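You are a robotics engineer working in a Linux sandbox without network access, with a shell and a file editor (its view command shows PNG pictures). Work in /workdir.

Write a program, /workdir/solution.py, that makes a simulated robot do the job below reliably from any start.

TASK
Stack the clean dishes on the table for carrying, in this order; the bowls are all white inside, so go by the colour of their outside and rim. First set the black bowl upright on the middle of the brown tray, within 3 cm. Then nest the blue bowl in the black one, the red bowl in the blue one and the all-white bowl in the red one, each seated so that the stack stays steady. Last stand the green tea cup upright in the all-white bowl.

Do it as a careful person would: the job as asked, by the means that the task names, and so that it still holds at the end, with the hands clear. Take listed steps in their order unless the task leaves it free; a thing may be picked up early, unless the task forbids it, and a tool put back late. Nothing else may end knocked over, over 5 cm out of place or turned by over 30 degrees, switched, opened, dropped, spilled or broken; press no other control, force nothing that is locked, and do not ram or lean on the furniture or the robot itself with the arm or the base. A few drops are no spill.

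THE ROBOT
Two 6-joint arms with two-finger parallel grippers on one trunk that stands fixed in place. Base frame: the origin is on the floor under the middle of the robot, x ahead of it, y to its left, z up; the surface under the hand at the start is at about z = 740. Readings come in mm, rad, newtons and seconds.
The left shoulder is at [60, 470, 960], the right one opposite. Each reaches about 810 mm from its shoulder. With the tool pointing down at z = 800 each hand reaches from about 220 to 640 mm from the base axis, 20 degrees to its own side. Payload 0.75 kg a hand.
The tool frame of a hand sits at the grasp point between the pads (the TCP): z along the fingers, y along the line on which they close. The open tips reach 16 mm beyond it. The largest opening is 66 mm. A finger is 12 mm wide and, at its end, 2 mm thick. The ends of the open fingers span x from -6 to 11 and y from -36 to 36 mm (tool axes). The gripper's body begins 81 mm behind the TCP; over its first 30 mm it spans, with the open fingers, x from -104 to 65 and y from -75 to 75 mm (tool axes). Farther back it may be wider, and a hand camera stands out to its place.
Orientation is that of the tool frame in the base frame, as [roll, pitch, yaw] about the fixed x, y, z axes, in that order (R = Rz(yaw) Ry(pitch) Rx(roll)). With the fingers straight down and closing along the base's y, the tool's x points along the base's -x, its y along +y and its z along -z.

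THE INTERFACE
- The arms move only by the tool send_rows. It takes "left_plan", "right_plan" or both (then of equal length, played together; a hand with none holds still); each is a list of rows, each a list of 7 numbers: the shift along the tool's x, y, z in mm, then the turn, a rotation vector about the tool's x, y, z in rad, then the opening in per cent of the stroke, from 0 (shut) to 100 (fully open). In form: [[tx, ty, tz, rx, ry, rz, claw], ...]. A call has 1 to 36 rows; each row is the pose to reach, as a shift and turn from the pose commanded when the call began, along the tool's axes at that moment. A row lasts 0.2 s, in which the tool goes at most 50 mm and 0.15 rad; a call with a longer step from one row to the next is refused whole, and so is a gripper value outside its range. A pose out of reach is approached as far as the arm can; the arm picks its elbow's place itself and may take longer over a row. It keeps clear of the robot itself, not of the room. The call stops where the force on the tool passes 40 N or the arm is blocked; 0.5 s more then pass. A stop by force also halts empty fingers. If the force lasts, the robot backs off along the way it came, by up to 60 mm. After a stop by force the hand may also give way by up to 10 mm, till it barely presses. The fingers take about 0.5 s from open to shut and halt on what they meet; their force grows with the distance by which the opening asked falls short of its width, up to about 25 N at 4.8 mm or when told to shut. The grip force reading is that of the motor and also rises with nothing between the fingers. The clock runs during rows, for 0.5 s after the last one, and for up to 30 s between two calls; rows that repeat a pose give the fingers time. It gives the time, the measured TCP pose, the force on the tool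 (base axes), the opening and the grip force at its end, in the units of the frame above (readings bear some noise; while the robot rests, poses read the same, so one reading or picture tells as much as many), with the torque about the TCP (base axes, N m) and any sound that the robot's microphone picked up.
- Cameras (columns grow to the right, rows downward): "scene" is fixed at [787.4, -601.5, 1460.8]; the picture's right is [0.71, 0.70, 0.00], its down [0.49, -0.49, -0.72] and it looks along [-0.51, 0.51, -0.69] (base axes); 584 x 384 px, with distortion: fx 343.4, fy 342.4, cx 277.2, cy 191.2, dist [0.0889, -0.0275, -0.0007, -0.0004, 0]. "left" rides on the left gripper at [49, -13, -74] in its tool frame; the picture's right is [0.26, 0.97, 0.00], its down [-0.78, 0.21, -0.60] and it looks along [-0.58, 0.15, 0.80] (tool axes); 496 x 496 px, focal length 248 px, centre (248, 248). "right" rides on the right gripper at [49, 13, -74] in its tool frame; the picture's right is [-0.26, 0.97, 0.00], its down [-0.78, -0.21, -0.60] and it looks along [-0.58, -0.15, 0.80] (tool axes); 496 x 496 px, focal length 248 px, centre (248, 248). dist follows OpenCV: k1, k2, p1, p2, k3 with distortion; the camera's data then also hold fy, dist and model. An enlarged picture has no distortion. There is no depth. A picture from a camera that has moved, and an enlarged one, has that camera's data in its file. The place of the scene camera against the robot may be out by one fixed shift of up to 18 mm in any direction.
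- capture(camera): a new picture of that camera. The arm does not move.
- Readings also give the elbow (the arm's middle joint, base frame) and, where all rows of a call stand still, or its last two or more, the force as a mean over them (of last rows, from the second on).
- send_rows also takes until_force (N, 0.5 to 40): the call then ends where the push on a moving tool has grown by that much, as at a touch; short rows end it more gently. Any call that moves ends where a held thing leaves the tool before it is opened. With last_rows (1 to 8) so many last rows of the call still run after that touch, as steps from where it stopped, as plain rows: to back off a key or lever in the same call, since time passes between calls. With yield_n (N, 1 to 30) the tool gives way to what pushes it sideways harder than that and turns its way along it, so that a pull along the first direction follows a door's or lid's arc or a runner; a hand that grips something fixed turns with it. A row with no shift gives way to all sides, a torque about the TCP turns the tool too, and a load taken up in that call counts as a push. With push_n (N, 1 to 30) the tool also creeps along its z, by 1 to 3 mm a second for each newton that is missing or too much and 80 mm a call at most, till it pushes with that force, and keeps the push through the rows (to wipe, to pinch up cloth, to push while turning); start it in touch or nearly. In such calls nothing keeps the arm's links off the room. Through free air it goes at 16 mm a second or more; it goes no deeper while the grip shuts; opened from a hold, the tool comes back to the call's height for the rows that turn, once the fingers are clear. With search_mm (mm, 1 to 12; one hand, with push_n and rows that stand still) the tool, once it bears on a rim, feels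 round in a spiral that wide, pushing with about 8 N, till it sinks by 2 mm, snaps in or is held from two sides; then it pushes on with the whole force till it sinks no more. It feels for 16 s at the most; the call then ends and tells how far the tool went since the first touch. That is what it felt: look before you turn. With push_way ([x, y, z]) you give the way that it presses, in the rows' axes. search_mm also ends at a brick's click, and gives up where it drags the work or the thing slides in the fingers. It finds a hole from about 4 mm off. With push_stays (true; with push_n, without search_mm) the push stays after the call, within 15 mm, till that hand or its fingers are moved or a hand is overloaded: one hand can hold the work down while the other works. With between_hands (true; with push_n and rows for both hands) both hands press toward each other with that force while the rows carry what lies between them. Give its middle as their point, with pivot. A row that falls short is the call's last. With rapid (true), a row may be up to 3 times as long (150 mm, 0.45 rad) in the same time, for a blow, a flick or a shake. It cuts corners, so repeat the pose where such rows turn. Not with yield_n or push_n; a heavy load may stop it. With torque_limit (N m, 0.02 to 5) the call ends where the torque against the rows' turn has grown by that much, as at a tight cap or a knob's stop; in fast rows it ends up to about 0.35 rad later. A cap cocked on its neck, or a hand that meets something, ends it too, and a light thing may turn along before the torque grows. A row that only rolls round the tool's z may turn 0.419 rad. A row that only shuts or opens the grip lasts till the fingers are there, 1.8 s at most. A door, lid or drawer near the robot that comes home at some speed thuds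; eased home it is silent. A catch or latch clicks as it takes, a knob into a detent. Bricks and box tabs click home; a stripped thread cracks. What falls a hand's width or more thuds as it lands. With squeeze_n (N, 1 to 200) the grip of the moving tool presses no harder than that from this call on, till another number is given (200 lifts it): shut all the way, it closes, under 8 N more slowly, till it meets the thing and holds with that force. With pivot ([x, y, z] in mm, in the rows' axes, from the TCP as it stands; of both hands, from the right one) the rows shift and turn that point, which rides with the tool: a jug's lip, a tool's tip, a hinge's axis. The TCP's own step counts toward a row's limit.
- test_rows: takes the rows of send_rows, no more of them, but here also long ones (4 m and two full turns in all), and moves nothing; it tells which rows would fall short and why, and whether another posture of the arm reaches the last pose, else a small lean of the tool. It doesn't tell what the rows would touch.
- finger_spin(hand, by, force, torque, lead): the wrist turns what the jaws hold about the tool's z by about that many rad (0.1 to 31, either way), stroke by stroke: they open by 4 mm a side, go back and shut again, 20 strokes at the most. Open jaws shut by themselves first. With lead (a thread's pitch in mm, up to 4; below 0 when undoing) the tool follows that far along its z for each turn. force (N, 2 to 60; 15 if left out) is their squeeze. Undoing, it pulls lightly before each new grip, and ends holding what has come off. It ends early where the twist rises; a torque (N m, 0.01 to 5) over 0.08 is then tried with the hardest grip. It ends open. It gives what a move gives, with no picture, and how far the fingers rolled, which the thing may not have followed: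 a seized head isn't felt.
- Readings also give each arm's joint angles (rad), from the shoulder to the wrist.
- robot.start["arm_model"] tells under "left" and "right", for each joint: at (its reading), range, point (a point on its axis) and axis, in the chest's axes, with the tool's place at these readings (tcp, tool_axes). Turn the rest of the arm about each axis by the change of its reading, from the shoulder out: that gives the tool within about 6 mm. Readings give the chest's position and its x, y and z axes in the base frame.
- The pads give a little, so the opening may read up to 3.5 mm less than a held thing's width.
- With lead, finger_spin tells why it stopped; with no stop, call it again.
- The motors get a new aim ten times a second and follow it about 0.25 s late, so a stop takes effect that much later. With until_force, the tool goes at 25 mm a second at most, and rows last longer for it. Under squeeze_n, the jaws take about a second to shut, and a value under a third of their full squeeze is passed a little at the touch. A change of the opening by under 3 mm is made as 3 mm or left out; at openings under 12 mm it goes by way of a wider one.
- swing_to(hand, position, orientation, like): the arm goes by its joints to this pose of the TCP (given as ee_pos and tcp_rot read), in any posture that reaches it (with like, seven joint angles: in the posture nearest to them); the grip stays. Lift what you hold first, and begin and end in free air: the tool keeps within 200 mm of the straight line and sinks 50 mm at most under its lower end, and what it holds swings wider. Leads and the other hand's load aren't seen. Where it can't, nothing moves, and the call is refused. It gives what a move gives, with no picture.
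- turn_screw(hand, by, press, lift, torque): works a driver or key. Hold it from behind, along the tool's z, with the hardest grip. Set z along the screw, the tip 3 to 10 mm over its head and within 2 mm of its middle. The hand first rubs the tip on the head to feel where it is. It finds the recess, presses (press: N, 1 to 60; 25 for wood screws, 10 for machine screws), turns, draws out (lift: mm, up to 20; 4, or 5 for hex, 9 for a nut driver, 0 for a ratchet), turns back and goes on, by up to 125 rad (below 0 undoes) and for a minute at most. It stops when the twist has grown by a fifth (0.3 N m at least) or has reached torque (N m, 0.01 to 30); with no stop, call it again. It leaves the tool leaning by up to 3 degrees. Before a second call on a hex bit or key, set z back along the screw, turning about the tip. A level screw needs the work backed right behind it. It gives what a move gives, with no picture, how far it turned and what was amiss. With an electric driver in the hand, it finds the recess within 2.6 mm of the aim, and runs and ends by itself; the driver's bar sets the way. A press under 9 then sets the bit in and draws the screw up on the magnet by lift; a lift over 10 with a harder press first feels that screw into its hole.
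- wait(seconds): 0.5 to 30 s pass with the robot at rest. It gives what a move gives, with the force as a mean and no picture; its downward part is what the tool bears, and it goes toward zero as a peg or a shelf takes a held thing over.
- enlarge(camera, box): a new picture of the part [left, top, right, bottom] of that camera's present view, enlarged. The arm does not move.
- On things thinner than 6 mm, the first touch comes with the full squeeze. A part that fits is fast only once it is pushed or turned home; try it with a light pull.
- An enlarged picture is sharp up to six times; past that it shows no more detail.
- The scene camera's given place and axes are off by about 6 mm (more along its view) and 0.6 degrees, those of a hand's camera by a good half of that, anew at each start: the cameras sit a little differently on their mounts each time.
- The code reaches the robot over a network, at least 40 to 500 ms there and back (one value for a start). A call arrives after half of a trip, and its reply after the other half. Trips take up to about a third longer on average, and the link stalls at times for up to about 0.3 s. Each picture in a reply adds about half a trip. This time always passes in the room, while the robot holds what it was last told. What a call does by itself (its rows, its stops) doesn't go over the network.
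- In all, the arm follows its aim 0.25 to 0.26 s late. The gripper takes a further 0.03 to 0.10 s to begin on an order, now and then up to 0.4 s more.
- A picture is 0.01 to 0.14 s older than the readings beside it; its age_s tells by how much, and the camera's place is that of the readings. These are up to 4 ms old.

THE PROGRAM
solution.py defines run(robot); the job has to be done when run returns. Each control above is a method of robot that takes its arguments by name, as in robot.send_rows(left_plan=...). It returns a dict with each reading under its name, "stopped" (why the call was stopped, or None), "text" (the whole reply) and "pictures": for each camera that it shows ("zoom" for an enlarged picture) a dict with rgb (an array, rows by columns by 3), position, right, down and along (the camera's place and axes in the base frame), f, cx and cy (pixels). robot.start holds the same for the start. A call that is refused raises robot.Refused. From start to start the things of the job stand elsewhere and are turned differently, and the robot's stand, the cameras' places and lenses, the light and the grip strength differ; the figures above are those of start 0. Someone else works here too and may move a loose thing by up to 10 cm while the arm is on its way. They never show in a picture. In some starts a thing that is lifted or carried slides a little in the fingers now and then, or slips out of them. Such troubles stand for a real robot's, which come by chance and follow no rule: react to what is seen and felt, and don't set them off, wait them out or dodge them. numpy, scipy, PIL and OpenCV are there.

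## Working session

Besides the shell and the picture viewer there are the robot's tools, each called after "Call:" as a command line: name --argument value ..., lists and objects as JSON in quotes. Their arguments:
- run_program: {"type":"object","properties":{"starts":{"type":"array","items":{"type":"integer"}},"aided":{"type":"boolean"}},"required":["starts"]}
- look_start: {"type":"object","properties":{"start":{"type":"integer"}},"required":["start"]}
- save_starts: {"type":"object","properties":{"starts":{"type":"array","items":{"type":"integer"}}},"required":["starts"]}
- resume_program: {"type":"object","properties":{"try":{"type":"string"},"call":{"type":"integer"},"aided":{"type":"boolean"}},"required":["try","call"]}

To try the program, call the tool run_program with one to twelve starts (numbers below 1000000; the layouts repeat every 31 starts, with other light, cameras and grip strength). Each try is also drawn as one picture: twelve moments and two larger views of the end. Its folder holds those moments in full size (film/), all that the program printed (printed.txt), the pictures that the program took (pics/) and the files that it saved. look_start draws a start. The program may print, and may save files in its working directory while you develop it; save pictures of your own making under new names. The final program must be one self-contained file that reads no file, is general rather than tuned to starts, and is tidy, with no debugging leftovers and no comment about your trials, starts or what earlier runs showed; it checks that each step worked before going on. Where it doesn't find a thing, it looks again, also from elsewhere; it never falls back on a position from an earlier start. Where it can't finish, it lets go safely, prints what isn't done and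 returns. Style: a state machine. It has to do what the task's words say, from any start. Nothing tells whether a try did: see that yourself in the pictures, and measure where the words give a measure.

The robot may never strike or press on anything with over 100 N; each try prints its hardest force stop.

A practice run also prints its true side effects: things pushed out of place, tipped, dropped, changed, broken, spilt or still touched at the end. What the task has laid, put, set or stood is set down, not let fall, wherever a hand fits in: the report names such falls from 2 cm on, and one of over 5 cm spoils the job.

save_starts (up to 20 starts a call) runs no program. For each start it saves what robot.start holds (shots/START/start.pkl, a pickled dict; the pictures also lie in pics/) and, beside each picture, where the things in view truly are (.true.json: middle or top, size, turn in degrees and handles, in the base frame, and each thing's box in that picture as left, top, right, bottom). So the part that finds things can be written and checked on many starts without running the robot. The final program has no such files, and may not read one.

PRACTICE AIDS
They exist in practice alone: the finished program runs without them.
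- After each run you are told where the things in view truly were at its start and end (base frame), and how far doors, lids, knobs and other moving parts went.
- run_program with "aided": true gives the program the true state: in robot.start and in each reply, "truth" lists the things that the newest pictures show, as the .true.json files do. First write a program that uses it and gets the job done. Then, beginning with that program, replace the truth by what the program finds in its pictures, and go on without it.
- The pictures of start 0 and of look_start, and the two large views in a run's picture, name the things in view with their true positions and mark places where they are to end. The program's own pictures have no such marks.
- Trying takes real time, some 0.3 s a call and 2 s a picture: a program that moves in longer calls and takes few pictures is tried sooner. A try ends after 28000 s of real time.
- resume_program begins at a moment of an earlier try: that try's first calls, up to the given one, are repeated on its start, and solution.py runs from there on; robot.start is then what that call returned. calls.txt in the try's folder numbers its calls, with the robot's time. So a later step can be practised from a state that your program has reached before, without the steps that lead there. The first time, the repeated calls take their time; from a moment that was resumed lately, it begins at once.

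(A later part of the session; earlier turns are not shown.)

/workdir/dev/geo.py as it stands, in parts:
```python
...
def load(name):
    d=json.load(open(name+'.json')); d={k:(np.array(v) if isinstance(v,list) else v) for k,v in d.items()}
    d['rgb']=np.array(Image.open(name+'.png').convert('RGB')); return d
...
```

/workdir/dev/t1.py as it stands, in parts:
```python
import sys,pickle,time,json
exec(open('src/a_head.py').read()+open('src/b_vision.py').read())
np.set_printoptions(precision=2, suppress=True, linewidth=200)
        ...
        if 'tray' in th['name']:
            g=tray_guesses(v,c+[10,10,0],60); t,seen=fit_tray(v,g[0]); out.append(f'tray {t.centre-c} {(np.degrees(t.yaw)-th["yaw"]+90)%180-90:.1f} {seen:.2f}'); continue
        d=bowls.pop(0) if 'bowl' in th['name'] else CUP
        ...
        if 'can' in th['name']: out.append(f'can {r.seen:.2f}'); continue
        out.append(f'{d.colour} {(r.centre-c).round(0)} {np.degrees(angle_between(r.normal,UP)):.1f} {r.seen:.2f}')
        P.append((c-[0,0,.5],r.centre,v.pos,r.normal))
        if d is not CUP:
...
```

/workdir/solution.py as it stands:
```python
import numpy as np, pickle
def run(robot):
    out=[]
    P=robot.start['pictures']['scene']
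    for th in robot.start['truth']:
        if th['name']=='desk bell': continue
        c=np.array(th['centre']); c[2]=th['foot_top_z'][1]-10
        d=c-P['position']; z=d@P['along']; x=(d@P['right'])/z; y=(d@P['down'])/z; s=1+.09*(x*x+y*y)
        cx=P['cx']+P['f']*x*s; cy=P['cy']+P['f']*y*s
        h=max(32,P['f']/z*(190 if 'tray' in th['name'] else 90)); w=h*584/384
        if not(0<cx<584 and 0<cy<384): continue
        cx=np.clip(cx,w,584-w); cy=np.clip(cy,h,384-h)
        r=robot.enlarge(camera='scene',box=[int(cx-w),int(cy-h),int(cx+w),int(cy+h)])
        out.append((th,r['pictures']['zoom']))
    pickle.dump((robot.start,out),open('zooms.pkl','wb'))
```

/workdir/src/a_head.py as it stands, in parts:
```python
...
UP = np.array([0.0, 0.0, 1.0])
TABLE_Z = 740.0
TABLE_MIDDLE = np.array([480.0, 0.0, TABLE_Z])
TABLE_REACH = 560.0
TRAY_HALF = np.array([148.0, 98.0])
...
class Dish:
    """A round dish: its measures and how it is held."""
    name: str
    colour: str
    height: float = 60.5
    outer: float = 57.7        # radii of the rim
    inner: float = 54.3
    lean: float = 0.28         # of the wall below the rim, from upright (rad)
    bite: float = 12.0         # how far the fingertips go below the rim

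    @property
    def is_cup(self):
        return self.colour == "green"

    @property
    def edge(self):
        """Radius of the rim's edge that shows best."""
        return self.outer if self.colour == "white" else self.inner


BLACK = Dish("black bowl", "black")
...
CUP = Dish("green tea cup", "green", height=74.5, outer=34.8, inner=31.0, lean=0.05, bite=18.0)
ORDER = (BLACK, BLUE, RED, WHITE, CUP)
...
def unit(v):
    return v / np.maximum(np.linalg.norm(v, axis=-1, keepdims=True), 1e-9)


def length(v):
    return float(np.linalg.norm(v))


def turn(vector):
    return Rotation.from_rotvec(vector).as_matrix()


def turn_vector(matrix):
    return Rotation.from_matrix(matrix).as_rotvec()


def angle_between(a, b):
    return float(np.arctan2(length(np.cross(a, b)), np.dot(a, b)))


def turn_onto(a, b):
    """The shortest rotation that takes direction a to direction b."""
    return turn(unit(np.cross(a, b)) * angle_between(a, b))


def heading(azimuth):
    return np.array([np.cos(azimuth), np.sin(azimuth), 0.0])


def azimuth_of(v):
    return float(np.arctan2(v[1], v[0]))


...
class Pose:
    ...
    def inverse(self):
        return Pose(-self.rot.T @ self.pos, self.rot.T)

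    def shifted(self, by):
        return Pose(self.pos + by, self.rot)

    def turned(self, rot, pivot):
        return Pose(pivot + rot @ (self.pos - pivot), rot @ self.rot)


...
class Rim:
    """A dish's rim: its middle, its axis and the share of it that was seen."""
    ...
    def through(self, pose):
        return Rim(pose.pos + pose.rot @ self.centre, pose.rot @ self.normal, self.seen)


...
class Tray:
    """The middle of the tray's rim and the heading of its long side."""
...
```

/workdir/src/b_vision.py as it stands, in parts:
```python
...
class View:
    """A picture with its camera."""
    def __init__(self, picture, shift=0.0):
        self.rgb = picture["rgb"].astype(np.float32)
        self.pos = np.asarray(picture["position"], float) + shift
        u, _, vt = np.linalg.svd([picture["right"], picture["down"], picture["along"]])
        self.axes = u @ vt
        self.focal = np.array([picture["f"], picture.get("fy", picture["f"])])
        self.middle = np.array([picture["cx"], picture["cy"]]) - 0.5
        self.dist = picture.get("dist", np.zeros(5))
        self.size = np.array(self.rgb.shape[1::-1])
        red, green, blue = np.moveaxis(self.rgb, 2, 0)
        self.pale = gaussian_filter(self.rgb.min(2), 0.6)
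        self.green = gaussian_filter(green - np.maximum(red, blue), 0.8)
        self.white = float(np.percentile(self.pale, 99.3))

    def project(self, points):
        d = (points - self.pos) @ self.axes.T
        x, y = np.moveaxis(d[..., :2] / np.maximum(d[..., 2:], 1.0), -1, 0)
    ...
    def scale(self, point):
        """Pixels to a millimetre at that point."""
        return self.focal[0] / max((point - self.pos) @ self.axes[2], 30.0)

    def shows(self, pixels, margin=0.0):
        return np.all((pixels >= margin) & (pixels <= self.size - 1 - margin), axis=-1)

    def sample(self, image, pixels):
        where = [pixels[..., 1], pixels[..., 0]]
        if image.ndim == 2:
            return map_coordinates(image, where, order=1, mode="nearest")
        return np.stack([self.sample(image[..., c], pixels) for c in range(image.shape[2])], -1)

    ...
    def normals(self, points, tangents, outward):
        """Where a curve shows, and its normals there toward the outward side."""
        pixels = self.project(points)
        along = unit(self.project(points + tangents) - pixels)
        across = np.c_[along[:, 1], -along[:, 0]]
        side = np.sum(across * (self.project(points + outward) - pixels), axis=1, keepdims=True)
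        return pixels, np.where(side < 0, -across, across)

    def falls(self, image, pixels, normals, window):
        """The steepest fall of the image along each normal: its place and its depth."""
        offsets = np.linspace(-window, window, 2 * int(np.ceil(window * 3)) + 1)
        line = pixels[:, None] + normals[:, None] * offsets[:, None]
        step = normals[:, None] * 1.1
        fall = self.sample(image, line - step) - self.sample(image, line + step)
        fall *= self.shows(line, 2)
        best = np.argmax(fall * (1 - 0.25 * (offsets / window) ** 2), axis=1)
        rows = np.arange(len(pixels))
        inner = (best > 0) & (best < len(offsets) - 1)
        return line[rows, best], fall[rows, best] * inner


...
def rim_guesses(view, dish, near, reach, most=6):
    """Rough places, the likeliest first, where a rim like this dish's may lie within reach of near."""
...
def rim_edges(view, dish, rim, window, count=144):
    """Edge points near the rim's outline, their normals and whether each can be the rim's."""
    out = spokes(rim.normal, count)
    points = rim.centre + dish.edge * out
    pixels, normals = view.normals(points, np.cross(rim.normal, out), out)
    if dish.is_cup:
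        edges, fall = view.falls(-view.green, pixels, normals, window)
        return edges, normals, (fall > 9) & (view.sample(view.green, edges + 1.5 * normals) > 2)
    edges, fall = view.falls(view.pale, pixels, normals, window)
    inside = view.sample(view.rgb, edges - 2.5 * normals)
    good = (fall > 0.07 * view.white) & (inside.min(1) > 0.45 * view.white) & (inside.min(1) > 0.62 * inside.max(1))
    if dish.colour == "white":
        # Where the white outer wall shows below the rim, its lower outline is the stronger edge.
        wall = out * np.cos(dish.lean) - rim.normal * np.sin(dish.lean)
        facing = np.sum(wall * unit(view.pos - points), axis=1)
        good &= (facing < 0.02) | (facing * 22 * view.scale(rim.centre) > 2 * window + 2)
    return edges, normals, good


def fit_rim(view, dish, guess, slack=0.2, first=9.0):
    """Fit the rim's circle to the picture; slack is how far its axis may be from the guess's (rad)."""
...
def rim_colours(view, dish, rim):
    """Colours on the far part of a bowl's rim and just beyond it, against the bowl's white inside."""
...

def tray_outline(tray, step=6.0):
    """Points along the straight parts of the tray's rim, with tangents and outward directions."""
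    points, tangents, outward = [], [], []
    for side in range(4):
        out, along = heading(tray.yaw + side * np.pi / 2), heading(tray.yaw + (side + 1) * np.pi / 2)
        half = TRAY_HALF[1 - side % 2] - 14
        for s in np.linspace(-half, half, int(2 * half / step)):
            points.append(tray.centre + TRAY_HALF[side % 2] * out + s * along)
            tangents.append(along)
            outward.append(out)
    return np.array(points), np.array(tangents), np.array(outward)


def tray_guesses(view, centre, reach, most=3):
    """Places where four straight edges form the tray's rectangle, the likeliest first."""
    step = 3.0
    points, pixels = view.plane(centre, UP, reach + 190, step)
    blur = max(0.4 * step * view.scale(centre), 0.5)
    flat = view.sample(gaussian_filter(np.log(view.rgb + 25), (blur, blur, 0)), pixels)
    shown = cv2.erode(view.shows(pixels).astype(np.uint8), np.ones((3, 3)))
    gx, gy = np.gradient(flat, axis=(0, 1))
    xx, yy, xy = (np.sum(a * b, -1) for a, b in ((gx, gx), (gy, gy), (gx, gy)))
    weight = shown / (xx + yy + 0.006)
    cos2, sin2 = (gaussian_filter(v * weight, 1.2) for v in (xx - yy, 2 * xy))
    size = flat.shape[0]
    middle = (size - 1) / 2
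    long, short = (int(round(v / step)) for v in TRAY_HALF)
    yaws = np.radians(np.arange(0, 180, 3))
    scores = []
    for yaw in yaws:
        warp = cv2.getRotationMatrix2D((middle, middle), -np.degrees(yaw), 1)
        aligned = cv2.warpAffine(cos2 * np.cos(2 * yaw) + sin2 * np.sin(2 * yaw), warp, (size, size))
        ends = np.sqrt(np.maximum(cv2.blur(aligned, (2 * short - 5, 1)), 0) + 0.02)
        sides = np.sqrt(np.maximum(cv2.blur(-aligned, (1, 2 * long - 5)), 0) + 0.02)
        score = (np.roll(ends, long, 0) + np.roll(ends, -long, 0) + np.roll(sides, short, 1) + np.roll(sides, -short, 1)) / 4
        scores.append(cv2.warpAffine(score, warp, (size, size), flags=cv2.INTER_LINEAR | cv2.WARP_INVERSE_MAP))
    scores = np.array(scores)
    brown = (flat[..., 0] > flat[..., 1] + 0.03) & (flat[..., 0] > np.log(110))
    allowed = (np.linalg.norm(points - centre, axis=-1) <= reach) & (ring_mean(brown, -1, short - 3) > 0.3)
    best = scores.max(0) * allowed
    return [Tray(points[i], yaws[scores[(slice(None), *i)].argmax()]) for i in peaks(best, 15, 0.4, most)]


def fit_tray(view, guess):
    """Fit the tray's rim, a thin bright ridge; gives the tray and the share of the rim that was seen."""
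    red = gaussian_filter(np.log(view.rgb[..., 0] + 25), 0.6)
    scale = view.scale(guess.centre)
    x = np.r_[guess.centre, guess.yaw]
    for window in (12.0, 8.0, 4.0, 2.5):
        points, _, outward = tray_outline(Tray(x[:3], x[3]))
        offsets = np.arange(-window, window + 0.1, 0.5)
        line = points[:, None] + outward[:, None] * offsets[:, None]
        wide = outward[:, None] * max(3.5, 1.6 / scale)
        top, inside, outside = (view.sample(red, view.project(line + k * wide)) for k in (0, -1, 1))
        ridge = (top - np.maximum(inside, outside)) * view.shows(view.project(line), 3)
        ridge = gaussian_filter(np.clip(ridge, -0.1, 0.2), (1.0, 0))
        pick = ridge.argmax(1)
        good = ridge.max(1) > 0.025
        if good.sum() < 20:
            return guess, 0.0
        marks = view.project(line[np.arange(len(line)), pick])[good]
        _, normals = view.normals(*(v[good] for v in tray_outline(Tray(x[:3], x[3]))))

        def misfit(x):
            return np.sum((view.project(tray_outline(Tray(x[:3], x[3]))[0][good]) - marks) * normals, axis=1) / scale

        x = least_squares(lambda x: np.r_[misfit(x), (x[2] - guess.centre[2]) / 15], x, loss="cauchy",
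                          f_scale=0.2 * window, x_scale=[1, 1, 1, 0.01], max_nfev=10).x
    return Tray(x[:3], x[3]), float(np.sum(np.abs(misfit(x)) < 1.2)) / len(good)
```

View /workdir/dev/m.png

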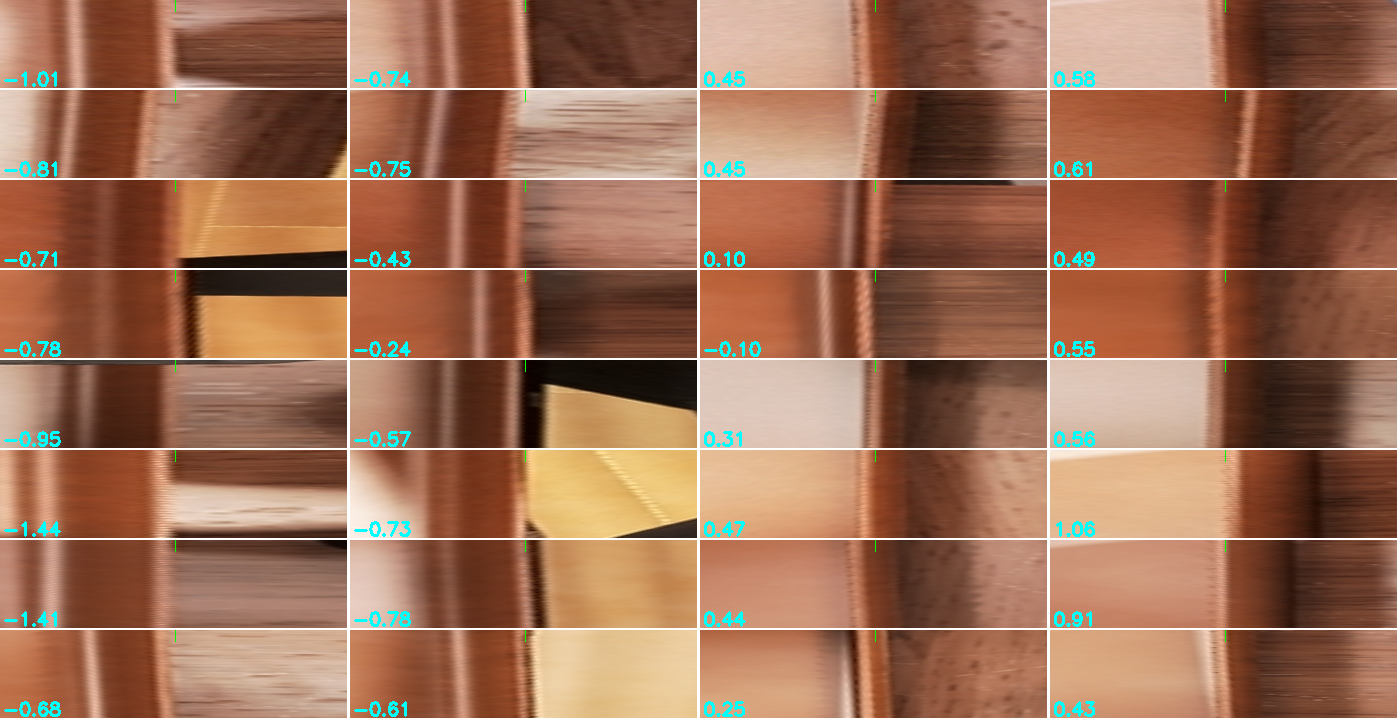

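```bash
cd /workdir; python3 - <<'E'
s=open('src/b_vision.py').read()
a=s.index('def tray_outline'); b=s.index('def tray_guesses')
s=s[:a]+s[b:]
a=s.index('def fit_tray')
s=s[:a]+'''def tray_side_scores(view, tray, side, offsets):
    """How well the rim fits at each offset of one side: its top is lighter than the brown wall that shows."""
    out, along = heading(tray.yaw + side * np.pi / 2), heading(tray.yaw + (side + 1) * np.pi / 2)
    middle = tray.centre + TRAY_HALF[side % 2] * out
    stations = np.linspace(-1, 1, 25) * (TRAY_HALF[1 - side % 2] - 15)
    line = middle + stations[:, None, None] * along + offsets[None, :, None] * out
    toward = view.pos - middle
    wall_at = max(4.0, 1.5 / view.scale(middle)) * (1 if toward @ out > 0.2 * toward[2] else -1)
    top, wall = (np.log(view.sample(view.rgb, view.project(line + k * out)) + 20) for k in (0, wall_at))
    step = np.clip((top - wall).mean(-1) / 0.25, -0.5, 1)
    brown = np.clip((wall[..., 0] - wall[..., 2] - 0.3) / 0.35, 0, 1)
    return gaussian_filter(np.mean(step * brown * view.shows(view.project(line), 2), axis=0), 0.8)


def fit_tray(view, guess, slack):
    """Move the guess onto the tray's rim, whose size may seem off by slack; gives the tray and its score."""
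    offsets = np.arange(-24.0, 24.1)
    stretch = 0.2 * ((offsets[:, None] + offsets) / slack) ** 2
    best, best_score = guess, 0.0
    for yaw in guess.yaw + np.radians(np.arange(-4.5, 4.6, 0.75)):
        sides = [tray_side_scores(view, Tray(guess.centre, yaw), side, offsets) for side in range(4)]
        sides = [np.sqrt(np.maximum(s, 0) + 0.02) for s in sides]
        centre, score = guess.centre, 0.0
        for side in (0, 1):
            pair = sides[side][:, None] + sides[side + 2] - stretch
            i, j = np.unravel_index(pair.argmax(), pair.shape)
            centre = centre + heading(yaw + side * np.pi / 2) * (offsets[i] - offsets[j]) / 2
            score += pair[i, j] / 4
        if score > best_score:
            best, best_score = Tray(centre, yaw), score
    return best, best_score


'''
s=s.replace('''        fall = self.sample(image, line - step) - self.sample(image, line + step)
        fall *= self.shows(line, 2)
        best = np.argmax(fall * (1 - 0.25 * (offsets / window) ** 2), axis=1)
''','''        fall = self.sample(image, line - step) - self.sample(image, line + step)
        fall *= self.shows(line, 2)
        merit = fall * (1 - 0.25 * (offsets / window) ** 2)
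        if wanted is not None:
            merit *= wanted(line, normals[:, None])
        best = np.argmax(merit, axis=1)
''').replace('def falls(self, image, pixels, normals, window):','def falls(self, image, pixels, normals, window, wanted=None):')
s=s.replace('''    edges, fall = view.falls(view.pale, pixels, normals, window)
    inside = view.sample(view.rgb, edges - 2.5 * normals)
    good = (fall > 0.07 * view.white) & (inside.min(1) > 0.45 * view.white) & (inside.min(1) > 0.62 * inside.max(1))
''','''
    def white_inside(places, normals):
        return view.sample(view.whiteness, places - 2.8 * normals)

    edges, fall = view.falls(view.pale, pixels, normals, window, white_inside)
    good = (fall > 0.07 * view.white) & (white_inside(edges, normals) > 0.3)
''')
s=s.replace('''        self.white = float(np.percentile(self.pale, 99.3))
''','''        self.white = float(np.percentile(self.pale, 99.3))
        grey = self.pale / np.maximum(gaussian_filter(self.rgb.max(2), 0.6), 1)
        self.whiteness = np.clip((self.pale / self.white - 0.4) / 0.3, 0, 1) * np.clip((grey - 0.58) / 0.12, 0, 1)
''')
open('src/b_vision.py','w').write(s)
s=open('src/a_head.py').read()
s=s.replace('outer: float = 57.7','outer: float = 57.9').replace('inner: float = 54.3','inner: float = 54.1')
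open('src/a_head.py','w').write(s)
s=open('dev/t1.py').read()
s=s.replace("g=tray_guesses(v,c+[10,10,0],60); t,seen=fit_tray(v,g[0]); out.append(f'tray {t.centre-c}","c=c+off; g=tray_guesses(v,c+[10,10,0],60); t,seen=fit_tray(v,g[0],6); out.append(f'tray {(t.centre-c).round(0)[:2]}")
s=s.replace("        P.append(","        off=r.centre-c\n        P.append(").replace("{d.colour} {(r.centre-c).round(0)}","{d.colour}")
s+='''
print('whole pictures')
for s in range(20):
    st=pickle.load(open(f'shots/{s}/start.pkl','rb')); v=View(st['pictures']['scene']); T=json.load(open(f'shots/{s}/pics/000_scene.true.json'))['things']
    t0=time.time(); o=[]
    def lab(c):
        k=min(T,key=lambda t:np.hypot(*(c-t['centre'])[:2])); e=np.hypot(*(c-k['centre'])[:2]); return (k['name'].split()[-1]+'%d'%e) if e<70 else '-'
    for d in (BLACK,CUP):
        z=TABLE_Z+d.height
        for g in rim_guesses(v,d,Rim(TABLE_MIDDLE+UP*d.height,UP),TABLE_REACH,8 if d is BLACK else 3):
            r=fit_rim(v,d,g,0.03); c=v.pos+(g.centre-v.pos)*(z-v.pos[2])/(g.centre-v.pos)[2]
            o.append(lab(c)+(':%.2f'%r.seen if r else ''))
        o.append('|')
    for g in tray_guesses(v,TABLE_MIDDLE+UP*20,400):
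        t,sc=fit_tray(v,g,12); o.append(lab(t.centre)+':%.2f'%sc)
    print(s,' '.join(o),'%.1fs'%(time.time()-t0))
'''
open('dev/t1.py','w').write(s)
E
python3 dev/t1.py
```

```text
0 black 0.2 0.81 | tray [-2.  1.] -0.8 1.00 | blue 0.5 0.97 | red 0.2 0.83 | white 0.2 0.78 | green 0.3 0.95 | can 0.39
1 black 0.3 0.93 | tray [ 2. -1.] 0.0 0.88 | blue 0.5 0.85 | red 0.2 0.96 | white 0.6 0.93 | green 0.4 0.96
2 black 1.0 0.92 | tray [4. 2.] 1.0 1.00 | blue 0.6 0.83 | red 0.8 0.99 | white 0.7 0.93 | green 0.6 0.99 | can 0.35
4 black 0.6 0.92 | tray [-1. -0.] 0.8 0.97 | blue 0.9 0.97 | red 0.3 1.00 | white 0.5 0.88 | green 0.6 0.96
5 black 0.9 1.00 | tray [-1.  0.] 0.0 0.98 | blue 0.9 0.92 | red 0.7 0.99 | white 0.6 0.88 | green 0.1 0.97
6 black 0.4 1.00 | tray [0. 1.] 0.0 0.94 | blue 0.2 0.76 | red 0.1 1.00 | white 0.1 0.93 | green 0.2 0.99
8 black 0.1 1.00 | tray [12.  2.] 1.0 0.71 | blue 0.1 0.92 | red 0.2 1.00 | white 0.1 0.92 | green 0.6 0.97 | can 0.30
12 black 0.3 0.77 | tray [-1. -0.] 0.2 0.99 | blue 2.1 0.76 | red 0.3 0.79 | white 0.2 0.93 | green 0.6 0.97 | can 0.32
13 black 0.8 0.92 | tray [-2.  2.] -0.8 0.99 | blue 0.2 0.81 | red 0.5 1.00 | white 0.4 0.94 | green 0.4 0.97
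14 black 0.5 0.81 | tray [-1.  0.] -0.8 0.99 | blue 0.3 0.89 | red 0.6 0.82 | white 0.5 0.91 | green 0.9 0.94
15 black 0.7 0.98 | tray [ 1. -1.] 0.5 0.84 | blue 0.8 0.94 | red 0.6 0.99 | white 0.4 0.86 | green 0.3 0.96
17 black 0.4 0.92 | tray [-1.  1.] -0.5 0.97 | blue 0.6 0.95 | red 0.5 0.98 | white 0.2 1.00 | green 0.1 0.97 | can 0.38
[54.15 54.24 54.1  57.92 30.94  0.24] [0.05 0.1  0.05 0.04 0.03 0.08]
black [0.26 0.23 0.21 0.19] [0.49 0.37 0.34 0.52]
blue [0.39 0.56 0.87 0.49] [0.61 0.76 0.95 0.8 ]
red [0.91 0.31 0.25 0.19] [0.98 0.47 0.38 0.64]
white [0.31 0.2  0.16 0.02] [0.74 0.54 0.61 0.04]
whole pictures
0 bowl9:1.00 bowl10:1.00 bowl17:0.99 bowl16:0.99 tray48:0.38 cup21:0.90 -:0.33 -:0.30 | cup11:0.67 can55:0.29 can27:0.33 | tray12:1.00 -:0.55 tray61:0.41 1.4s
1 bowl11:1.00 bowl9:0.91 bowl15:0.97 bowl13:1.00 -:0.35 cup55:0.26 cup43:0.27 cup5:0.19 | cup13:0.97 | tray15:0.90 tray66:0.66 tray51:0.59 1.2s
2 bowl16:0.97 bowl12:0.90 bowl6:0.99 bowl4:1.00 -:0.24 -:0.26 tray35:0.28 -:0.58 | cup7:0.76 can12:0.24 | tray9:1.01 -:0.62 tray32:0.57 1.3s
3 bowl17:0.94 bowl19:0.89 bowl30:0.81 bowl18:0.99 -:0.24 -:0.17 cup18:0.76 -:0.27 | cup20:0.93 | tray25:0.97 -:0.57 -:0.58 1.3s
4 bowl8:1.00 bowl5:0.94 bowl8:0.99 bowl5:0.89 cup4:0.58 -:0.21 - -:0.19 | cup6:0.37 -:0.21 -:0.19 | tray11:0.85 -:0.41 -:0.43 1.2s
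5 bowl18:0.92 bowl15:0.84 bowl17:0.91 bowl13:0.99 -:0.29 -:0.17 cup12:0.64 | cup13:0.92 | tray15:0.95 bowl54:0.51 bowl5:0.44 1.3s
6 bowl14:0.85 bowl17:1.00 bowl11:0.97 bowl15:0.88 tray65:0.35 -:0.24 -:0.13 tray64:0.20 | cup15:1.00 | tray14:0.94 bowl69:0.48 tray56:0.54 1.3s
7 bowl15:0.83 bowl18:0.94 bowl15:0.97 bowl19:0.99 -:0.62 -:0.17 -:0.09 -:0.15 | cup17:0.55 can45:0.67 can41:0.38 | tray11:0.88 bowl25:0.49 bowl38:0.48 1.3s
8 bowl9:0.96 bowl10:1.00 bowl12:1.00 bowl13:0.99 -:0.30 can29:0.61 tray68 can41:0.57 | cup10:0.67 | tray22:0.67 tray46:0.43 tray11:0.52 1.2s
9 bowl3:0.99 bowl4:1.00 bowl1:1.00 bowl1:0.97 -:0.51 tray54:0.26 -:0.18 cup7:0.86 | cup4:0.64 can17:0.33 can57:0.25 | tray3:1.00 -:0.55 bowl23:0.64 1.3s
10 bowl12:0.97 bowl13:0.89 bowl10:1.00 bowl10:0.40 - - cup10:0.94 -:0.13 | cup11:0.97 | tray11:0.98 tray66:0.61 -:0.49 1.2s
11 bowl17:0.96 bowl12:0.99 bowl14:0.99 bowl17:0.92 tray47:0.24 -:0.38 cup57:0.37 -:0.54 | cup13:0.62 -:0.30 -:0.22 | tray14:0.98 -:0.62 -:0.59 1.4s
12 bowl30:0.97 bowl35:0.99 bowl22:0.92 bowl22:0.99 tray41:0.37 cup29:0.99 cup39:0.99 -:0.25 | cup23:0.65 can61:0.24 can23:0.28 | tray27:0.99 bowl64:0.50 tray61:0.51 1.4s
13 bowl16:0.97 bowl11:0.90 bowl13:0.94 bowl12:1.00 tray30:0.24 cup8:0.58 tray66:0.22 tray43:0.35 | cup13:0.97 | tray14:1.00 tray64:0.66 bowl51:0.47 1.3s
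14 bowl14:0.97 bowl8:0.97 bowl14:0.94 bowl8:0.86 -:0.46 -:0.34 -:0.12 tray25:0.39 | cup11:0.69 -:0.27 -:0.22 | tray10:0.98 tray60:0.55 -:0.54 1.4s
15 bowl18:0.90 bowl17:1.00 bowl23:0.92 bowl20:0.93 cup12:0.62 -:0.19 -:0.16 -:0.09 | cup17:0.92 -:0.19 | tray15:0.80 bowl40:0.36 bowl48:0.42 1.4s
16 bowl36:0.96 bowl38:1.00 bowl36:0.93 bowl40:0.99 -:0.30 -:0.46 cup40:0.57 -:0.19 | cup35:0.62 -:0.21 | tray37:1.00 tray60:0.63 -:0.68 1.4s
17 bowl17:1.00 bowl17:1.00 bowl18:1.00 bowl18:0.94 - -:0.12 cup13:0.83 can66:0.70 | cup14:0.65 can41:0.29 can42:0.42 | tray17:1.00 bowl38:0.63 tray63:0.61 1.4s
18 bowl14:1.00 bowl23:0.99 bowl12:0.83 bowl4:0.93 tray65:0.35 -:0.16 tray31:0.19 -:0.14 | cup11:1.00 cup52:0.14 | tray11:1.00 -:0.47 bowl28:0.36 1.4s
19 bowl12:0.97 bowl11:0.95 bowl3:0.91 bowl6:0.98 -:0.35 cup13:1.00 cup22:1.00 -:0.28 | cup9:0.58 -:0.27 -:0.28 | tray7:0.98 tray32:0.60 -:0.45 1.4s
```

```bash
cd /workdir; python3 - <<'E'
import numpy as np
M=np.array([[[-11.5, -36.2, -19.4], [0.5, -32.9, 13.9], [9.7, -33.4, 15.9], [19.4, -52.2, -29.9]], [[-6.9, 31.3, -19.9], [3.2, 28.6, 8.8], [11.7, 29.4, 10.5], [15.5, 39.5, -9.3]]])
C=np.array([48.7,-12.8,-73.6])
for f,ys in zip(M,(-1,1)):
    o=[]
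    for k,p in enumerate(f):
        d=p-C
        s=(16-C[2])/d[2] if k in (1,2) else 1
        if k in (0,3): s=[(ys*33-C[1])/d[1] if ys>0 else 1.0,None,None,1.06 if ys>0 else 1.0][k]
        o.append(C+d*s)
    if ys<0: o[3]=o[2]+(o[3]-o[2])*.6
    print(np.round(o,1).tolist())
s=open('src/a_head.py').read()
s=s.replace("    return Rotation.from_rotvec(vector).as_matrix()","    return cv2.Rodrigues(np.array(vector, float))[0]")
open('src/a_head.py','w').write(s)
E
cat > src/c_look.py <<'E'
def bowl_colour(view, dish, rim):
    """The colour of the bowl whose rim was fitted as this dish's; None where it can't be told."""
    colours = rim_colours(view, dish, rim)
    if colours is None:
        return None
    band, beyond = colours
    red, green, blue = np.median(band, axis=0)
    if blue > 0.6 and blue > 1.2 * red:
        return "blue"
    if np.median(np.abs(band - beyond).max(1)) < 0.09:
        return "white"
    if red > 0.7 and green < 0.62 * red and blue > 0.7 * green:
        return "red"
    if red < 0.62 and green < 1.15 * red:
        return "black"
    return None


def find_rim(view, dish, near, reach, slack=0.2, least=0.4, height=None):
    """The best rim of this dish within reach of near, and within height of its plane; else None."""
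    found = []
    for guess in [near] + rim_guesses(view, dish, near, reach, 4):
        rim = fit_rim(view, dish, guess, slack)
        if rim is None or rim.seen < least or angle_between(rim.normal, near.normal) > 2.5 * slack + 0.05:
            continue
        if abs((rim.centre - near.centre) @ near.normal) > (height or reach) or length(rim.centre - near.centre) > 1.5 * reach:
            continue
        if dish.is_cup or bowl_colour(view, dish, rim) == dish.colour:
            found.append(rim)
            if rim.seen > 0.7:
                break
    return max(found, key=lambda rim: rim.seen, default=None)


# Outline of the open fingers' ends in the left hand's tool frame; the right hand is its mirror image.
FINGER_OUTLINES = np.array([
    [[-11.5, -36.2, -19.4], [-0.7, -33.4, 16.0], [9.7, -33.4, 16.0], [15.5, -44.7, -11.5]],
    [[-9.0, 33.0, -17.8], [-0.8, 32.2, 16.0], [9.3, 32.2, 16.0], [13.5, 42.6, -5.4]]])
HAND_CAMERA = np.array([48.7, -12.8, -73.6])


def camera_offset(view, tool, mirror):
    """How far a hand's camera sits from its stated place (tool axes), by the open fingers in its picture."""
    points, tangents, outward = [], [], []
    for outline in FINGER_OUTLINES * [1, mirror, 1]:
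        for k, shares in enumerate((np.linspace(0, 0.95, 18), np.linspace(0.2, 0.75, 6), np.linspace(0.05, 1, 18))):
            along = unit(outline[k + 1] - outline[k])
            for share in shares:
                points.append(outline[k] + share * (outline[k + 1] - outline[k]))
                tangents.append(along)
                outward.append(unit(points[-1] - outline.mean(0)))
    points = np.array(points) @ tool.rot.T + tool.pos
    _, normals = view.normals(points, np.array(tangents) @ tool.rot.T, np.array(outward) @ tool.rot.T)
    dark = -gaussian_filter(np.log(view.rgb.max(2) + 12), 0.7)

    def outline_at(offsets):
        return view.project(points - (offsets @ tool.rot.T)[..., None, :])

    ticks = np.arange(-9.0, 9.1, 1.0)
    grid = np.stack(np.meshgrid(ticks, ticks, ticks), -1).reshape(-1, 3)
    pixels = outline_at(grid)
    contrast = view.sample(dark, pixels - 3 * normals) - view.sample(dark, pixels + 3 * normals)
    offset = grid[np.clip(contrast, 0, 0.7).sum(1).argmax()]
    for window in (4.0, 2.5):
        edges, fall = view.falls(dark, outline_at(offset), normals, window)

        def misfit(offset):
            return np.sum((outline_at(offset) - edges) * normals, axis=1)[fall > 0.2]

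        if np.mean(fall > 0.2) < 0.6:
            return None
        offset = least_squares(misfit, offset, loss="cauchy", f_scale=0.6).x
    return offset if np.sum(np.abs(misfit(offset)) < 1.0) > 0.65 * len(points) else None


E
cat > src/d_arm.py <<'E'
# ---------------------------------------------------------------- moving

JOINTS = [0, 1, 3, 4, 5, 6]
FULL_OPENING = 66.0


class Stopped(Exception):
    """A move ended early."""


class Arm:
    """One arm: its kinematics, and moves that make up for the lag of its soft joints."""

    def __init__(self, robot, side):
        self.robot, self.side = robot, side
        self.mirror = 1 if side == "left" else -1
        model = robot.start["arm_model"][side]
        chest = Pose(np.array(robot.start["chest position"]), np.array(robot.start["chest axes"]).T)
        self.zero = np.array(model["at"])[JOINTS]
        self.limits = np.array(model["range"])[JOINTS]
        self.points = np.array(model["point"])[JOINTS] @ chest.rot.T + chest.pos
        self.axes = unit(np.array(model["axis"])[JOINTS] @ chest.rot.T)
        self.tool = chest @ Pose(np.array(model["tcp"]), Rotation.from_matrix(np.array(model["tool_axes"]).T).as_matrix())
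        self.shoulder = self.points[1]
        # How far a joint's command is ahead of its reading while it rises, and while it falls.
        self.lag_rising = np.array([5, 11, 12, 4, -8, 9]) * 1e-3
        self.lag_falling = np.array([-3, -22, -5, -6, -20, -2]) * 1e-3
        self.opening = FULL_OPENING
        self.camera_offset = None
        self.read(robot.start)
        self.forget_command()

    def read(self, reply):
        self.joints = np.array(reply[self.side + "_joint angles"])[JOINTS]
        self.pose = Pose(np.array(reply[self.side + "_ee_pos"]),
                         Rotation.from_euler("xyz", reply[self.side + "_tcp_rot"]).as_matrix())
        self.gap = reply[self.side + "_finger_gap"]
        self.force = np.array(reply[self.side + "_force"])

    def forget_command(self):
        self.command = self.joints + (self.lag_rising + self.lag_falling) / 2

    def forward(self, joints):
        """The tool's pose, and each joint's place and axis."""
        link, places, axes = Pose(np.zeros(3), np.eye(3)), [], []
        for point, axis, angle in zip(self.points, self.axes, joints - self.zero):
            places.append(link.pos + link.rot @ point)
            axes.append(link.rot @ axis)
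            rot = turn(axis * angle)
            link = link @ Pose(point - rot @ point, rot)
        return link @ self.tool, np.array(places), np.array(axes)

    def solve(self, pose, seed):
        """The joint angles nearest to seed for a pose, and how far they miss it."""
        joints = np.array(seed, float)
        for _ in range(30):
            now, places, axes = self.forward(joints)
            error = np.r_[pose.pos - now.pos, 200 * turn_vector(pose.rot @ now.rot.T)]
            if length(error) < 0.03:
                break
            jacobian = np.vstack([np.cross(axes, now.pos - places).T, 200 * axes.T])
            step = np.linalg.solve(jacobian.T @ jacobian + 30 * np.eye(6), jacobian.T @ error)
            joints += step * min(1.0, 0.5 / np.abs(step).max())
            joints[2] = max(joints[2], 0.2)
        return joints, length(error)

    def posture(self, pose):
        """Joint angles for a pose, with the elbow up and room to spare in every joint; else None."""
        wrist_reach = length(self.points[4] - self.tool.pos)
        toward = pose.pos - wrist_reach * pose.rot[:, 2] - self.shoulder
        if length(toward) > 600:
            return None
        swing = (azimuth_of(toward) - azimuth_of(self.points[4] - self.shoulder) + np.pi) % (2 * np.pi) - np.pi
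        seed = np.array([self.zero[0] + swing * np.sign(self.axes[0, 2]), 0.4, 1.2, 0.0, 1.4, 0.0])
        now, _, axes = self.forward(seed)
        seed[5] = np.arctan2(np.cross(now.rot[:, 0], pose.rot[:, 0]) @ axes[5], now.rot[:, 0] @ pose.rot[:, 0])
        joints, miss = self.solve(pose, seed)
        joints[5] = (joints[5] + np.pi) % (2 * np.pi) - np.pi
        roomy = np.all((joints > self.limits[:, 0] + 0.08) & (joints < self.limits[:, 1] - 0.08))
        return joints if miss < 0.5 and roomy and joints[4] > 0.3 and abs(joints[3]) < 1.5 else None

    def send(self, commands, openings, **options):
        """Send joint commands as rows."""
        poses, claws = [self.forward(self.command)[0]], [self.opening]
        for joints, opening in zip(commands, openings):
            goal = self.forward(joints)[0]
            parts = path_between(poses[-1], goal, 47.0, 0.14)
            poses += parts
            claws += [opening] * len(parts)
        self.opening = claws[-1]
        for first in range(0, len(poses) - 1, 36):
            start = poses[first].inverse()
            rows = [[*(start @ pose).pos, *turn_vector((start @ pose).rot), 100 * claw / FULL_OPENING]
                    for pose, claw in zip(poses[first + 1:first + 37], claws[first + 1:first + 37])]
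            reply = self.robot.send_rows(**{self.side + "_plan": np.round(rows, 5).tolist()}, **options)
            self.read(reply)
            if reply["stopped"]:
                self.forget_command()
                raise Stopped(reply["stopped"])
        self.command = np.array(commands[-1])

    def follow(self, way, opening=None, **options):
        """Go through these joint angles, one a row, and come to rest."""
        before, reached, command = self.joints, self.joints.copy(), self.command.copy()
        commands, last_way = [], np.zeros(6)
        for joints in way:
            moving = np.abs(joints - reached) > 0.0015
            moving |= (joints - reached) * last_way > 0
            last_way = np.where(moving, np.sign(joints - reached), last_way)
            command = np.where(moving, joints + np.where(last_way > 0, self.lag_rising, self.lag_falling), command)
            reached = np.where(moving, joints, reached)
            commands.append(command)
        commands += commands[-1:] * 2
        self.send(commands, [self.opening if opening is None else opening] * len(commands), **options)
        lag = self.command - self.joints
        driven = (self.joints - before) * last_way > 0.0025
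        rose, fell = (driven & (last_way > 0)) | (lag > self.lag_rising), (driven & (last_way < 0)) | (lag < self.lag_falling)
        self.lag_rising = np.where(rose, lag, np.maximum(self.lag_rising, lag + 0.006 * fell))
        self.lag_falling = np.where(fell, lag, np.minimum(self.lag_falling, lag - 0.006 * rose))

    def glide(self, poses, opening=None, **options):
        """Go through these poses, one a row."""
        here = self.forward(self.joints)[0]
        correction = self.pose.inverse() @ here
        way = [self.joints]
        for pose in poses:
            joints, miss = self.solve(pose @ correction, way[-1])
            if miss > 8:
                raise Stopped("out of reach")
            way.append(np.clip(joints, self.limits[:, 0] + 0.02, self.limits[:, 1] - 0.02))
        self.follow(way[1:], opening, **options)

    def move(self, pose, opening=None, step=12.0, **options):
        """Go straight to a pose."""
        self.glide(path_between(self.pose, pose, step, 0.05), opening, **options)

    def swing(self, joints, opening=None):
        """Go by the joints to a posture, through free air."""
        poses = [self.forward(self.joints + s * (joints - self.joints))[0] for s in np.linspace(0, 1, 13)]
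        rows = sum(max(length(b.pos - a.pos) / 32, length(turn_vector(b.rot @ a.rot.T)) / 0.1) for a, b in zip(poses, poses[1:]))
        self.follow([self.joints + s * (joints - self.joints) for s in eased(rows)], opening)

    def set_fingers(self, opening, rows=4):
        self.send([self.command] * rows, [opening] * rows)

    def view(self, reply, name=None):
        """The picture of this hand's camera in a reply, from where the camera truly sits on the hand."""
        self.read(reply)
        picture = reply["pictures"][name or self.side]
        place = HAND_CAMERA * [1, self.mirror, 1] + (0 if self.camera_offset is None else self.camera_offset)
        return View(dict(picture, position=self.pose.pos + self.pose.rot @ place))

    def look(self):
        return self.view(self.robot.capture(camera=self.side))

    def calibrate(self, reply):
        if self.camera_offset is None and reply[self.side + "_finger_gap"] > FULL_OPENING - 1:
            view = self.view(reply)
            self.camera_offset = camera_offset(view, self.pose, self.mirror)


def eased(rows):
    """Shares of a way of so many rows at full speed, with a soft start and end."""
    count = int(np.ceil(rows)) + 3
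    speed = np.minimum(np.minimum(np.arange(1, count + 1), np.arange(count, 0, -1)), 4)
    return np.cumsum(speed) / speed.sum()


def blend(a, b, share):
    return Pose(a.pos + share * (b.pos - a.pos), turn(share * turn_vector(b.rot @ a.rot.T)) @ a.rot)


def path_between(a, b, step, angle):
    count = max(1, int(np.ceil(max(length(b.pos - a.pos) / step, length(turn_vector(b.rot @ a.rot.T)) / angle))))
    return [blend(a, b, k / count) for k in range(1, count + 1)]


E
cat > dev/t3.py <<'E'
import sys,pickle
exec(''.join(open(f'src/{n}.py').read() for n in ('a_head','b_vision','c_look','d_arm')))
np.set_printoptions(precision=1, suppress=True, linewidth=200)
class R: pass
ts=np.load('dev/ts.npy'); k=0; D=[]
for s in range(20):
    r=R(); r.start=pickle.load(open(f'shots/{s}/start.pkl','rb'))
    for h in ('left','right'):
        a=Arm(r,h); a.calibrate(r.start); D.append(a.camera_offset-ts[k,:3] if a.camera_offset is not None else [99]*3); k+=1
print(np.array(D).T)
E
python3 dev/t3.py
```

```text
[[-11.5, -36.2, -19.4], [-0.7, -33.4, 16.0], [9.7, -33.4, 16.0], [15.5, -44.7, -11.5]]
[[-9.0, 33.0, -17.8], [-0.8, 32.2, 16.0], [9.3, 32.2, 16.0], [13.5, 42.6, -5.4]]
[[-0.2  0.2  0.2 -0.  -0.1 -0.   0.3 -0.6  0.6  0.1 -0.   0.   0.3  0.4 -0.2 -0.  -0.1  0.5  0.2  0.4  0.3  0.3  0.2 -0.  -0.3  0.4  0.   0.2  0.1  0.8 -0.3 -0.3 -0.4 -0.4 -0.1 -0.  -0.7 -0.2 -0.5
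  -0.3]
 [ 0.3  0.2 -0.2 -0.2 -0.2 -0.1  0.   0.4  0.1  0.3  0.6  0.4 -0.2 -0.4  0.1  0.2 -0.2  0.5  0.8 -0.3  0.3 -0.2 -0.1  0.5 -0.2 -0.4 -0.3 -0.2  0.  -0.  -0.   0.   0.7  0.8  0.4 -0.6 -0.6  0.5 -0.1
   0.1]
 [-0.4  0.3  0.2  0.3 -0.2  0.   0.4 -0.4 -0.1  0.4  0.2  0.2  0.1  0.1 -0.5 -0.2  0.2  0.6 -0.4 -0.1  0.2 -0.   0.4  0.3  0.1 -0.1  0.5 -0.1 -0.1 -0.2  0.1 -0.3 -0.6 -0.3 -0.  -0.2  0.2 -0.1 -0.3
  -0. ]]
```

```bash
cd /workdir; cat > src/e_grip.py <<'E'
# ---------------------------------------------------------------- gripping

TIP = np.array([4.5, 0.0, 16.0])      # between the fingertips, in the tool frame
GRIP_OPENING = 32.0


@dataclass(frozen=True)
class Grip:
    """A pinch of a rim: where round the dish, which way the hand faces, and its pitch about the closing line."""
    azimuth: float
    facing: int
    pitch: float = 0.0

    def pose(self, dish, rim, back=0.0):
        """The tool's pose on that rim, or so far back from it along the fingers."""
        out = heading(self.azimuth)
        down = -out * np.sin(dish.lean) - UP * np.cos(dish.lean)
        closing = self.facing * (UP * np.sin(dish.lean) - out * np.cos(dish.lean))
        rot = turn(closing * self.pitch) @ np.c_[np.cross(closing, down), closing, down]
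        tip = out * 0.975 * (dish.inner + dish.outer) / 2 + down * (dish.bite - 4 * abs(np.sin(self.pitch)))
        return Pose(rim.centre, turn_onto(UP, rim.normal)) @ Pose(tip - rot @ (TIP + back * UP), rot)


def zoom_box(view, point, radius):
    """A box of the view's own shape round a ball."""
    half = max(radius * view.scale(point) * 1.1, view.size[1] / 12) * view.size / view.size[1]
    half = np.minimum(half, view.size / 2)
    middle = np.clip(view.project(point), half, view.size - half)
    return [int(round(v)) for v in np.r_[middle - half, middle + half]]


def watch_pose(arm, point, distance=360.0, elevation=0.85):
    """A pose from which this hand's camera sees a point between its open fingers."""
    sight = -(heading(azimuth_of(arm.shoulder - point)) * np.cos(elevation) + UP * np.sin(elevation))
    across = unit(np.cross(UP, sight))
    rot = np.c_[np.cross(across, sight), across, sight] @ turn_onto(unit(np.array([-0.24, 0.11 * arm.mirror, 0.96])), UP)
    return Pose(point - distance * sight - rot @ (HAND_CAMERA * [1, arm.mirror, 1]), rot)


E
cat > dev/exp1.py <<'E'
np.set_printoptions(precision=1, suppress=True, linewidth=200)
def deg(a): return round(float(np.degrees(a)),1)
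def run(robot):
    import pickle
    last={}
    class Tap:
        start=robot.start; Refused=robot.Refused
        def __getattr__(s,n):
            def f(**k):
                r=getattr(robot,n)(**k); last['r']=r; last['n']=last.get('n',0)+1; return r
            return f
    rb=Tap()
    def true(p):
        T=[t for t in last['r']['truth'] if t['name'] in('rice bowl','tea cup') and np.hypot(*(np.array(t['centre'])-p)[:2])<75]
        return '#%d '%last['n']+' '.join(f"{np.array(t['centre']).astype(int)}t{t['tilt']}y{t['yaw']:.0f}" for t in sorted(T,key=lambda t:-t['centre'][2])[:2])
    arms={h:Arm(rb,h) for h in('left','right')}
    for a in arms.values(): a.calibrate(robot.start)
    T=robot.start['truth']; pos=[np.array(t['centre']) for t in T if t['name'] in('rice bowl','tea cup')]
    tray=np.array([t['centre'] for t in T if 'tray' in t['name']][0]); top=np.r_[tray[:2],746.5]; lower=None
    for dish,p in zip(ORDER,pos):
        print('==',dish.name)
        p=np.r_[p[:2],740+dish.height]
        W,O=sorted(arms.values(),key=lambda a:length(a.shoulder-p))
        O.swing(O.posture(watch_pose(O,top+UP*40)),66)
        rim=Rim(p,UP)
        for pitch in (0,.25,.5):
            g=Grip(azimuth_of(W.shoulder-p),W.mirror,-pitch); g2=replace(g,azimuth=azimuth_of(W.shoulder-top))
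            if W.posture(g.pose(dish,rim)) is not None and W.posture(g2.pose(dish,Rim(top+UP*70,UP))) is not None: break
        print('pitch',pitch)
        W.swing(W.posture(g.pose(dish,rim,110)),GRIP_OPENING)
        for back,reach in((30,80),(0,25),(0,15),(None,15)):
            v=W.look(); r=find_rim(v,dish,rim,reach,.15); rim=r
            e=W.pose.inverse()@g.pose(dish,rim)
            print('rim',rim.centre-p,deg(angle_between(rim.normal,UP)),round(rim.seen,2),'to go',e.pos,np.degrees(turn_vector(e.rot)))
            if back is not None: W.move(g.pose(dish,rim,back))
        up=rim.normal; q0=azimuth_of(W.pose.pos-W.shoulder)
        held=rim.through(W.pose.inverse()); print('before',held.centre,held.normal*57)
        W.set_fingers(0,5)
        r=find_rim(W.look(),dish,rim,20,.2); held=r.through(W.pose.inverse()); print('shut',W.gap,held.centre,held.normal*57,round(r.seen,2),true(p))
        W.move(W.pose.shifted(UP*30),step=8)
        r=find_rim(W.look(),dish,held.through(W.pose),20,.2); held=r.through(W.pose.inverse()); print('lifted',W.gap,held.centre,held.normal*57,round(r.seen,2),true(p))
        wide=O.look()
        if lower:
            v=O.view(rb.enlarge(camera=O.side,box=zoom_box(wide,top,150)),'zoom'); lo=find_rim(v,lower,Rim(top,UP),80,.15); print('lower',lo.centre-top,deg(angle_between(lo.normal,UP)),lo.seen)
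        W.move(W.pose.shifted(UP*(top[2]+dish.height+25-r.centre[2])),step=15)
        now=held.through(W.pose); hover=top+UP*(dish.height+20)
        yaw=g2.azimuth-g.azimuth; up=turn(UP*yaw)@up
        goal=W.pose.turned(turn(UP*yaw),now.centre); goal=goal.turned(turn_onto(held.through(goal).normal,up),now.centre).shifted(hover-now.centre)
        W.glide([blend(W.pose,goal,s) for s in eased(length(hover-now.centre)/25)])
        r=find_rim(W.look(),dish,held.through(W.pose),20,.2); held=r.through(W.pose.inverse()); print('carried',W.gap,held.centre,held.normal*57,round(r.seen,2),true(top))
        guess=held.through(W.pose); reach=80
        if lower: guess=Rim(guess.centre+lo.centre-top,lo.normal); reach=40
        for h in ([45,28,20,15,10,5,0,-5] if lower else [15,8,3,-2,-7,-12])+[None]:
            v=O.view(rb.enlarge(camera=O.side,box=zoom_box(wide,guess.centre-UP*15,110 if reach<50 else 150)),'zoom'); r=find_rim(v,dish,guess,reach,.2); reach=20
            now=held.through(W.pose)
            if lower:
                d=r.centre-lo.centre; z=d@lo.normal; lat=d-z*lo.normal; tw=turn_onto(r.normal,lo.normal); z-=dish.height-60.5
            else: z=now.centre[2]-top[2]-dish.height; lat=(now.centre-top)*[1,1,0]; tw=np.eye(3)
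            print('z %.1f'%z,'lat',lat[:2],'tilt',np.degrees(turn_vector(tw))[:2],'seen %.2f'%r.seen,'obs z %.1f arm z %.1f'%(r.centre[2],now.centre[2]),'F',W.force,true(top))
            if h is None: break
            if h<=20 and lower or h<=3: 
                lat*=0; tw=np.eye(3); dz=-5
            else: dz=h-z
            W.move(W.pose.turned(tw,now.centre).shifted(-lat+UP*dz),step=6)
            guess=Rim(r.centre+held.through(W.pose).centre-now.centre,r.normal)
        W.set_fingers(15); 
        v=O.view(rb.enlarge(camera=O.side,box=zoom_box(wide,r.centre,110)),'zoom'); print('opened',true(top))
        W.move(W.pose@Pose(-UP*30,np.eye(3)),step=6); W.move(W.pose@Pose(-UP*70,np.eye(3)),66)
        v=O.view(rb.enlarge(camera=O.side,box=zoom_box(wide,r.centre,110)),'zoom'); r=find_rim(v,dish,r,20,.2)
        if lower: d=r.centre-lo.centre; print('after',d@lo.normal,d-(d@lo.normal)*lo.normal,deg(angle_between(r.normal,lo.normal)),true(top))
        else: print('after',true(top))
        top=top+UP*(60.5 if not lower else d@lo.normal); lower=dish
E
cat > dev/build.sh <<'E'
cd /workdir; cat src/a_head.py src/b_vision.py src/c_look.py src/d_arm.py src/e_grip.py "$@" > solution.py
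E
sh dev/build.sh dev/exp1.py
```

```text
(no output)
```

Call:
run_program --starts '[7]' --aided true

```text
start 7: the program crashed; ended at 12 s after 3 calls; force stops 0; side effects: none; picture: runs/006_start7/film.png
truly, at the start (base frame, mm): rice bowl middle [274.0, 271.0, 771.0], turned -172.0 degrees; guest room tray middle [296.0, -38.0, 750.0], turned 87.0 degrees; rice bowl middle [368.0, -284.0, 771.0], turned 56.0 degrees; rice bowl middle [485.0, 254.0, 771.0], turned 142.0 degrees; rice bowl middle [521.0, -291.0, 771.0], turned 176.0 degrees; tea cup middle [545.0, -82.0, 778.0], turned 143.0 degrees; drink can middle [670.0, 200.0, 801.0], turned -60.0 degrees
truly, at the end (base frame, mm): rice bowl middle [274.0, 271.0, 771.0], turned -172.0 degrees; guest room tray middle [296.0, -38.0, 750.0], turned 87.0 degrees; rice bowl middle [368.0, -284.0, 771.0], turned 56.0 degrees; rice bowl middle [485.0, 254.0, 771.0], turned 142.0 degrees; rice bowl middle [521.0, -291.0, 771.0], turned 176.0 degrees; tea cup middle [545.0, -82.0, 778.0], turned 143.0 degrees
== black bowl
pitch 0.25
Traceback (most recent call last):
  File "solution.py", line 692, in run
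    v=W.look(); r=find_rim(v,dish,rim,reach,.15); rim=r
  File "solution.py", line 598, in look
    return self.view(self.robot.capture(camera=self.side))
           ~~~~~~~~~^^^^^^^^^^^^^^^^^^^^^^^^^^^^^^^^^^^^^^
  File "solution.py", line 592, in view
    self.read(reply)
    ~~~~~~~~~^^^^^^^
  File "solution.py", line 478, in read
    self.joints = np.array(reply[self.side + "_joint angles"])[JOINTS]
                           ~~~~~^^^^^^^^^^^^^^^^^^^^^^^^^^^^^
KeyError: 'left_joint angles'
```

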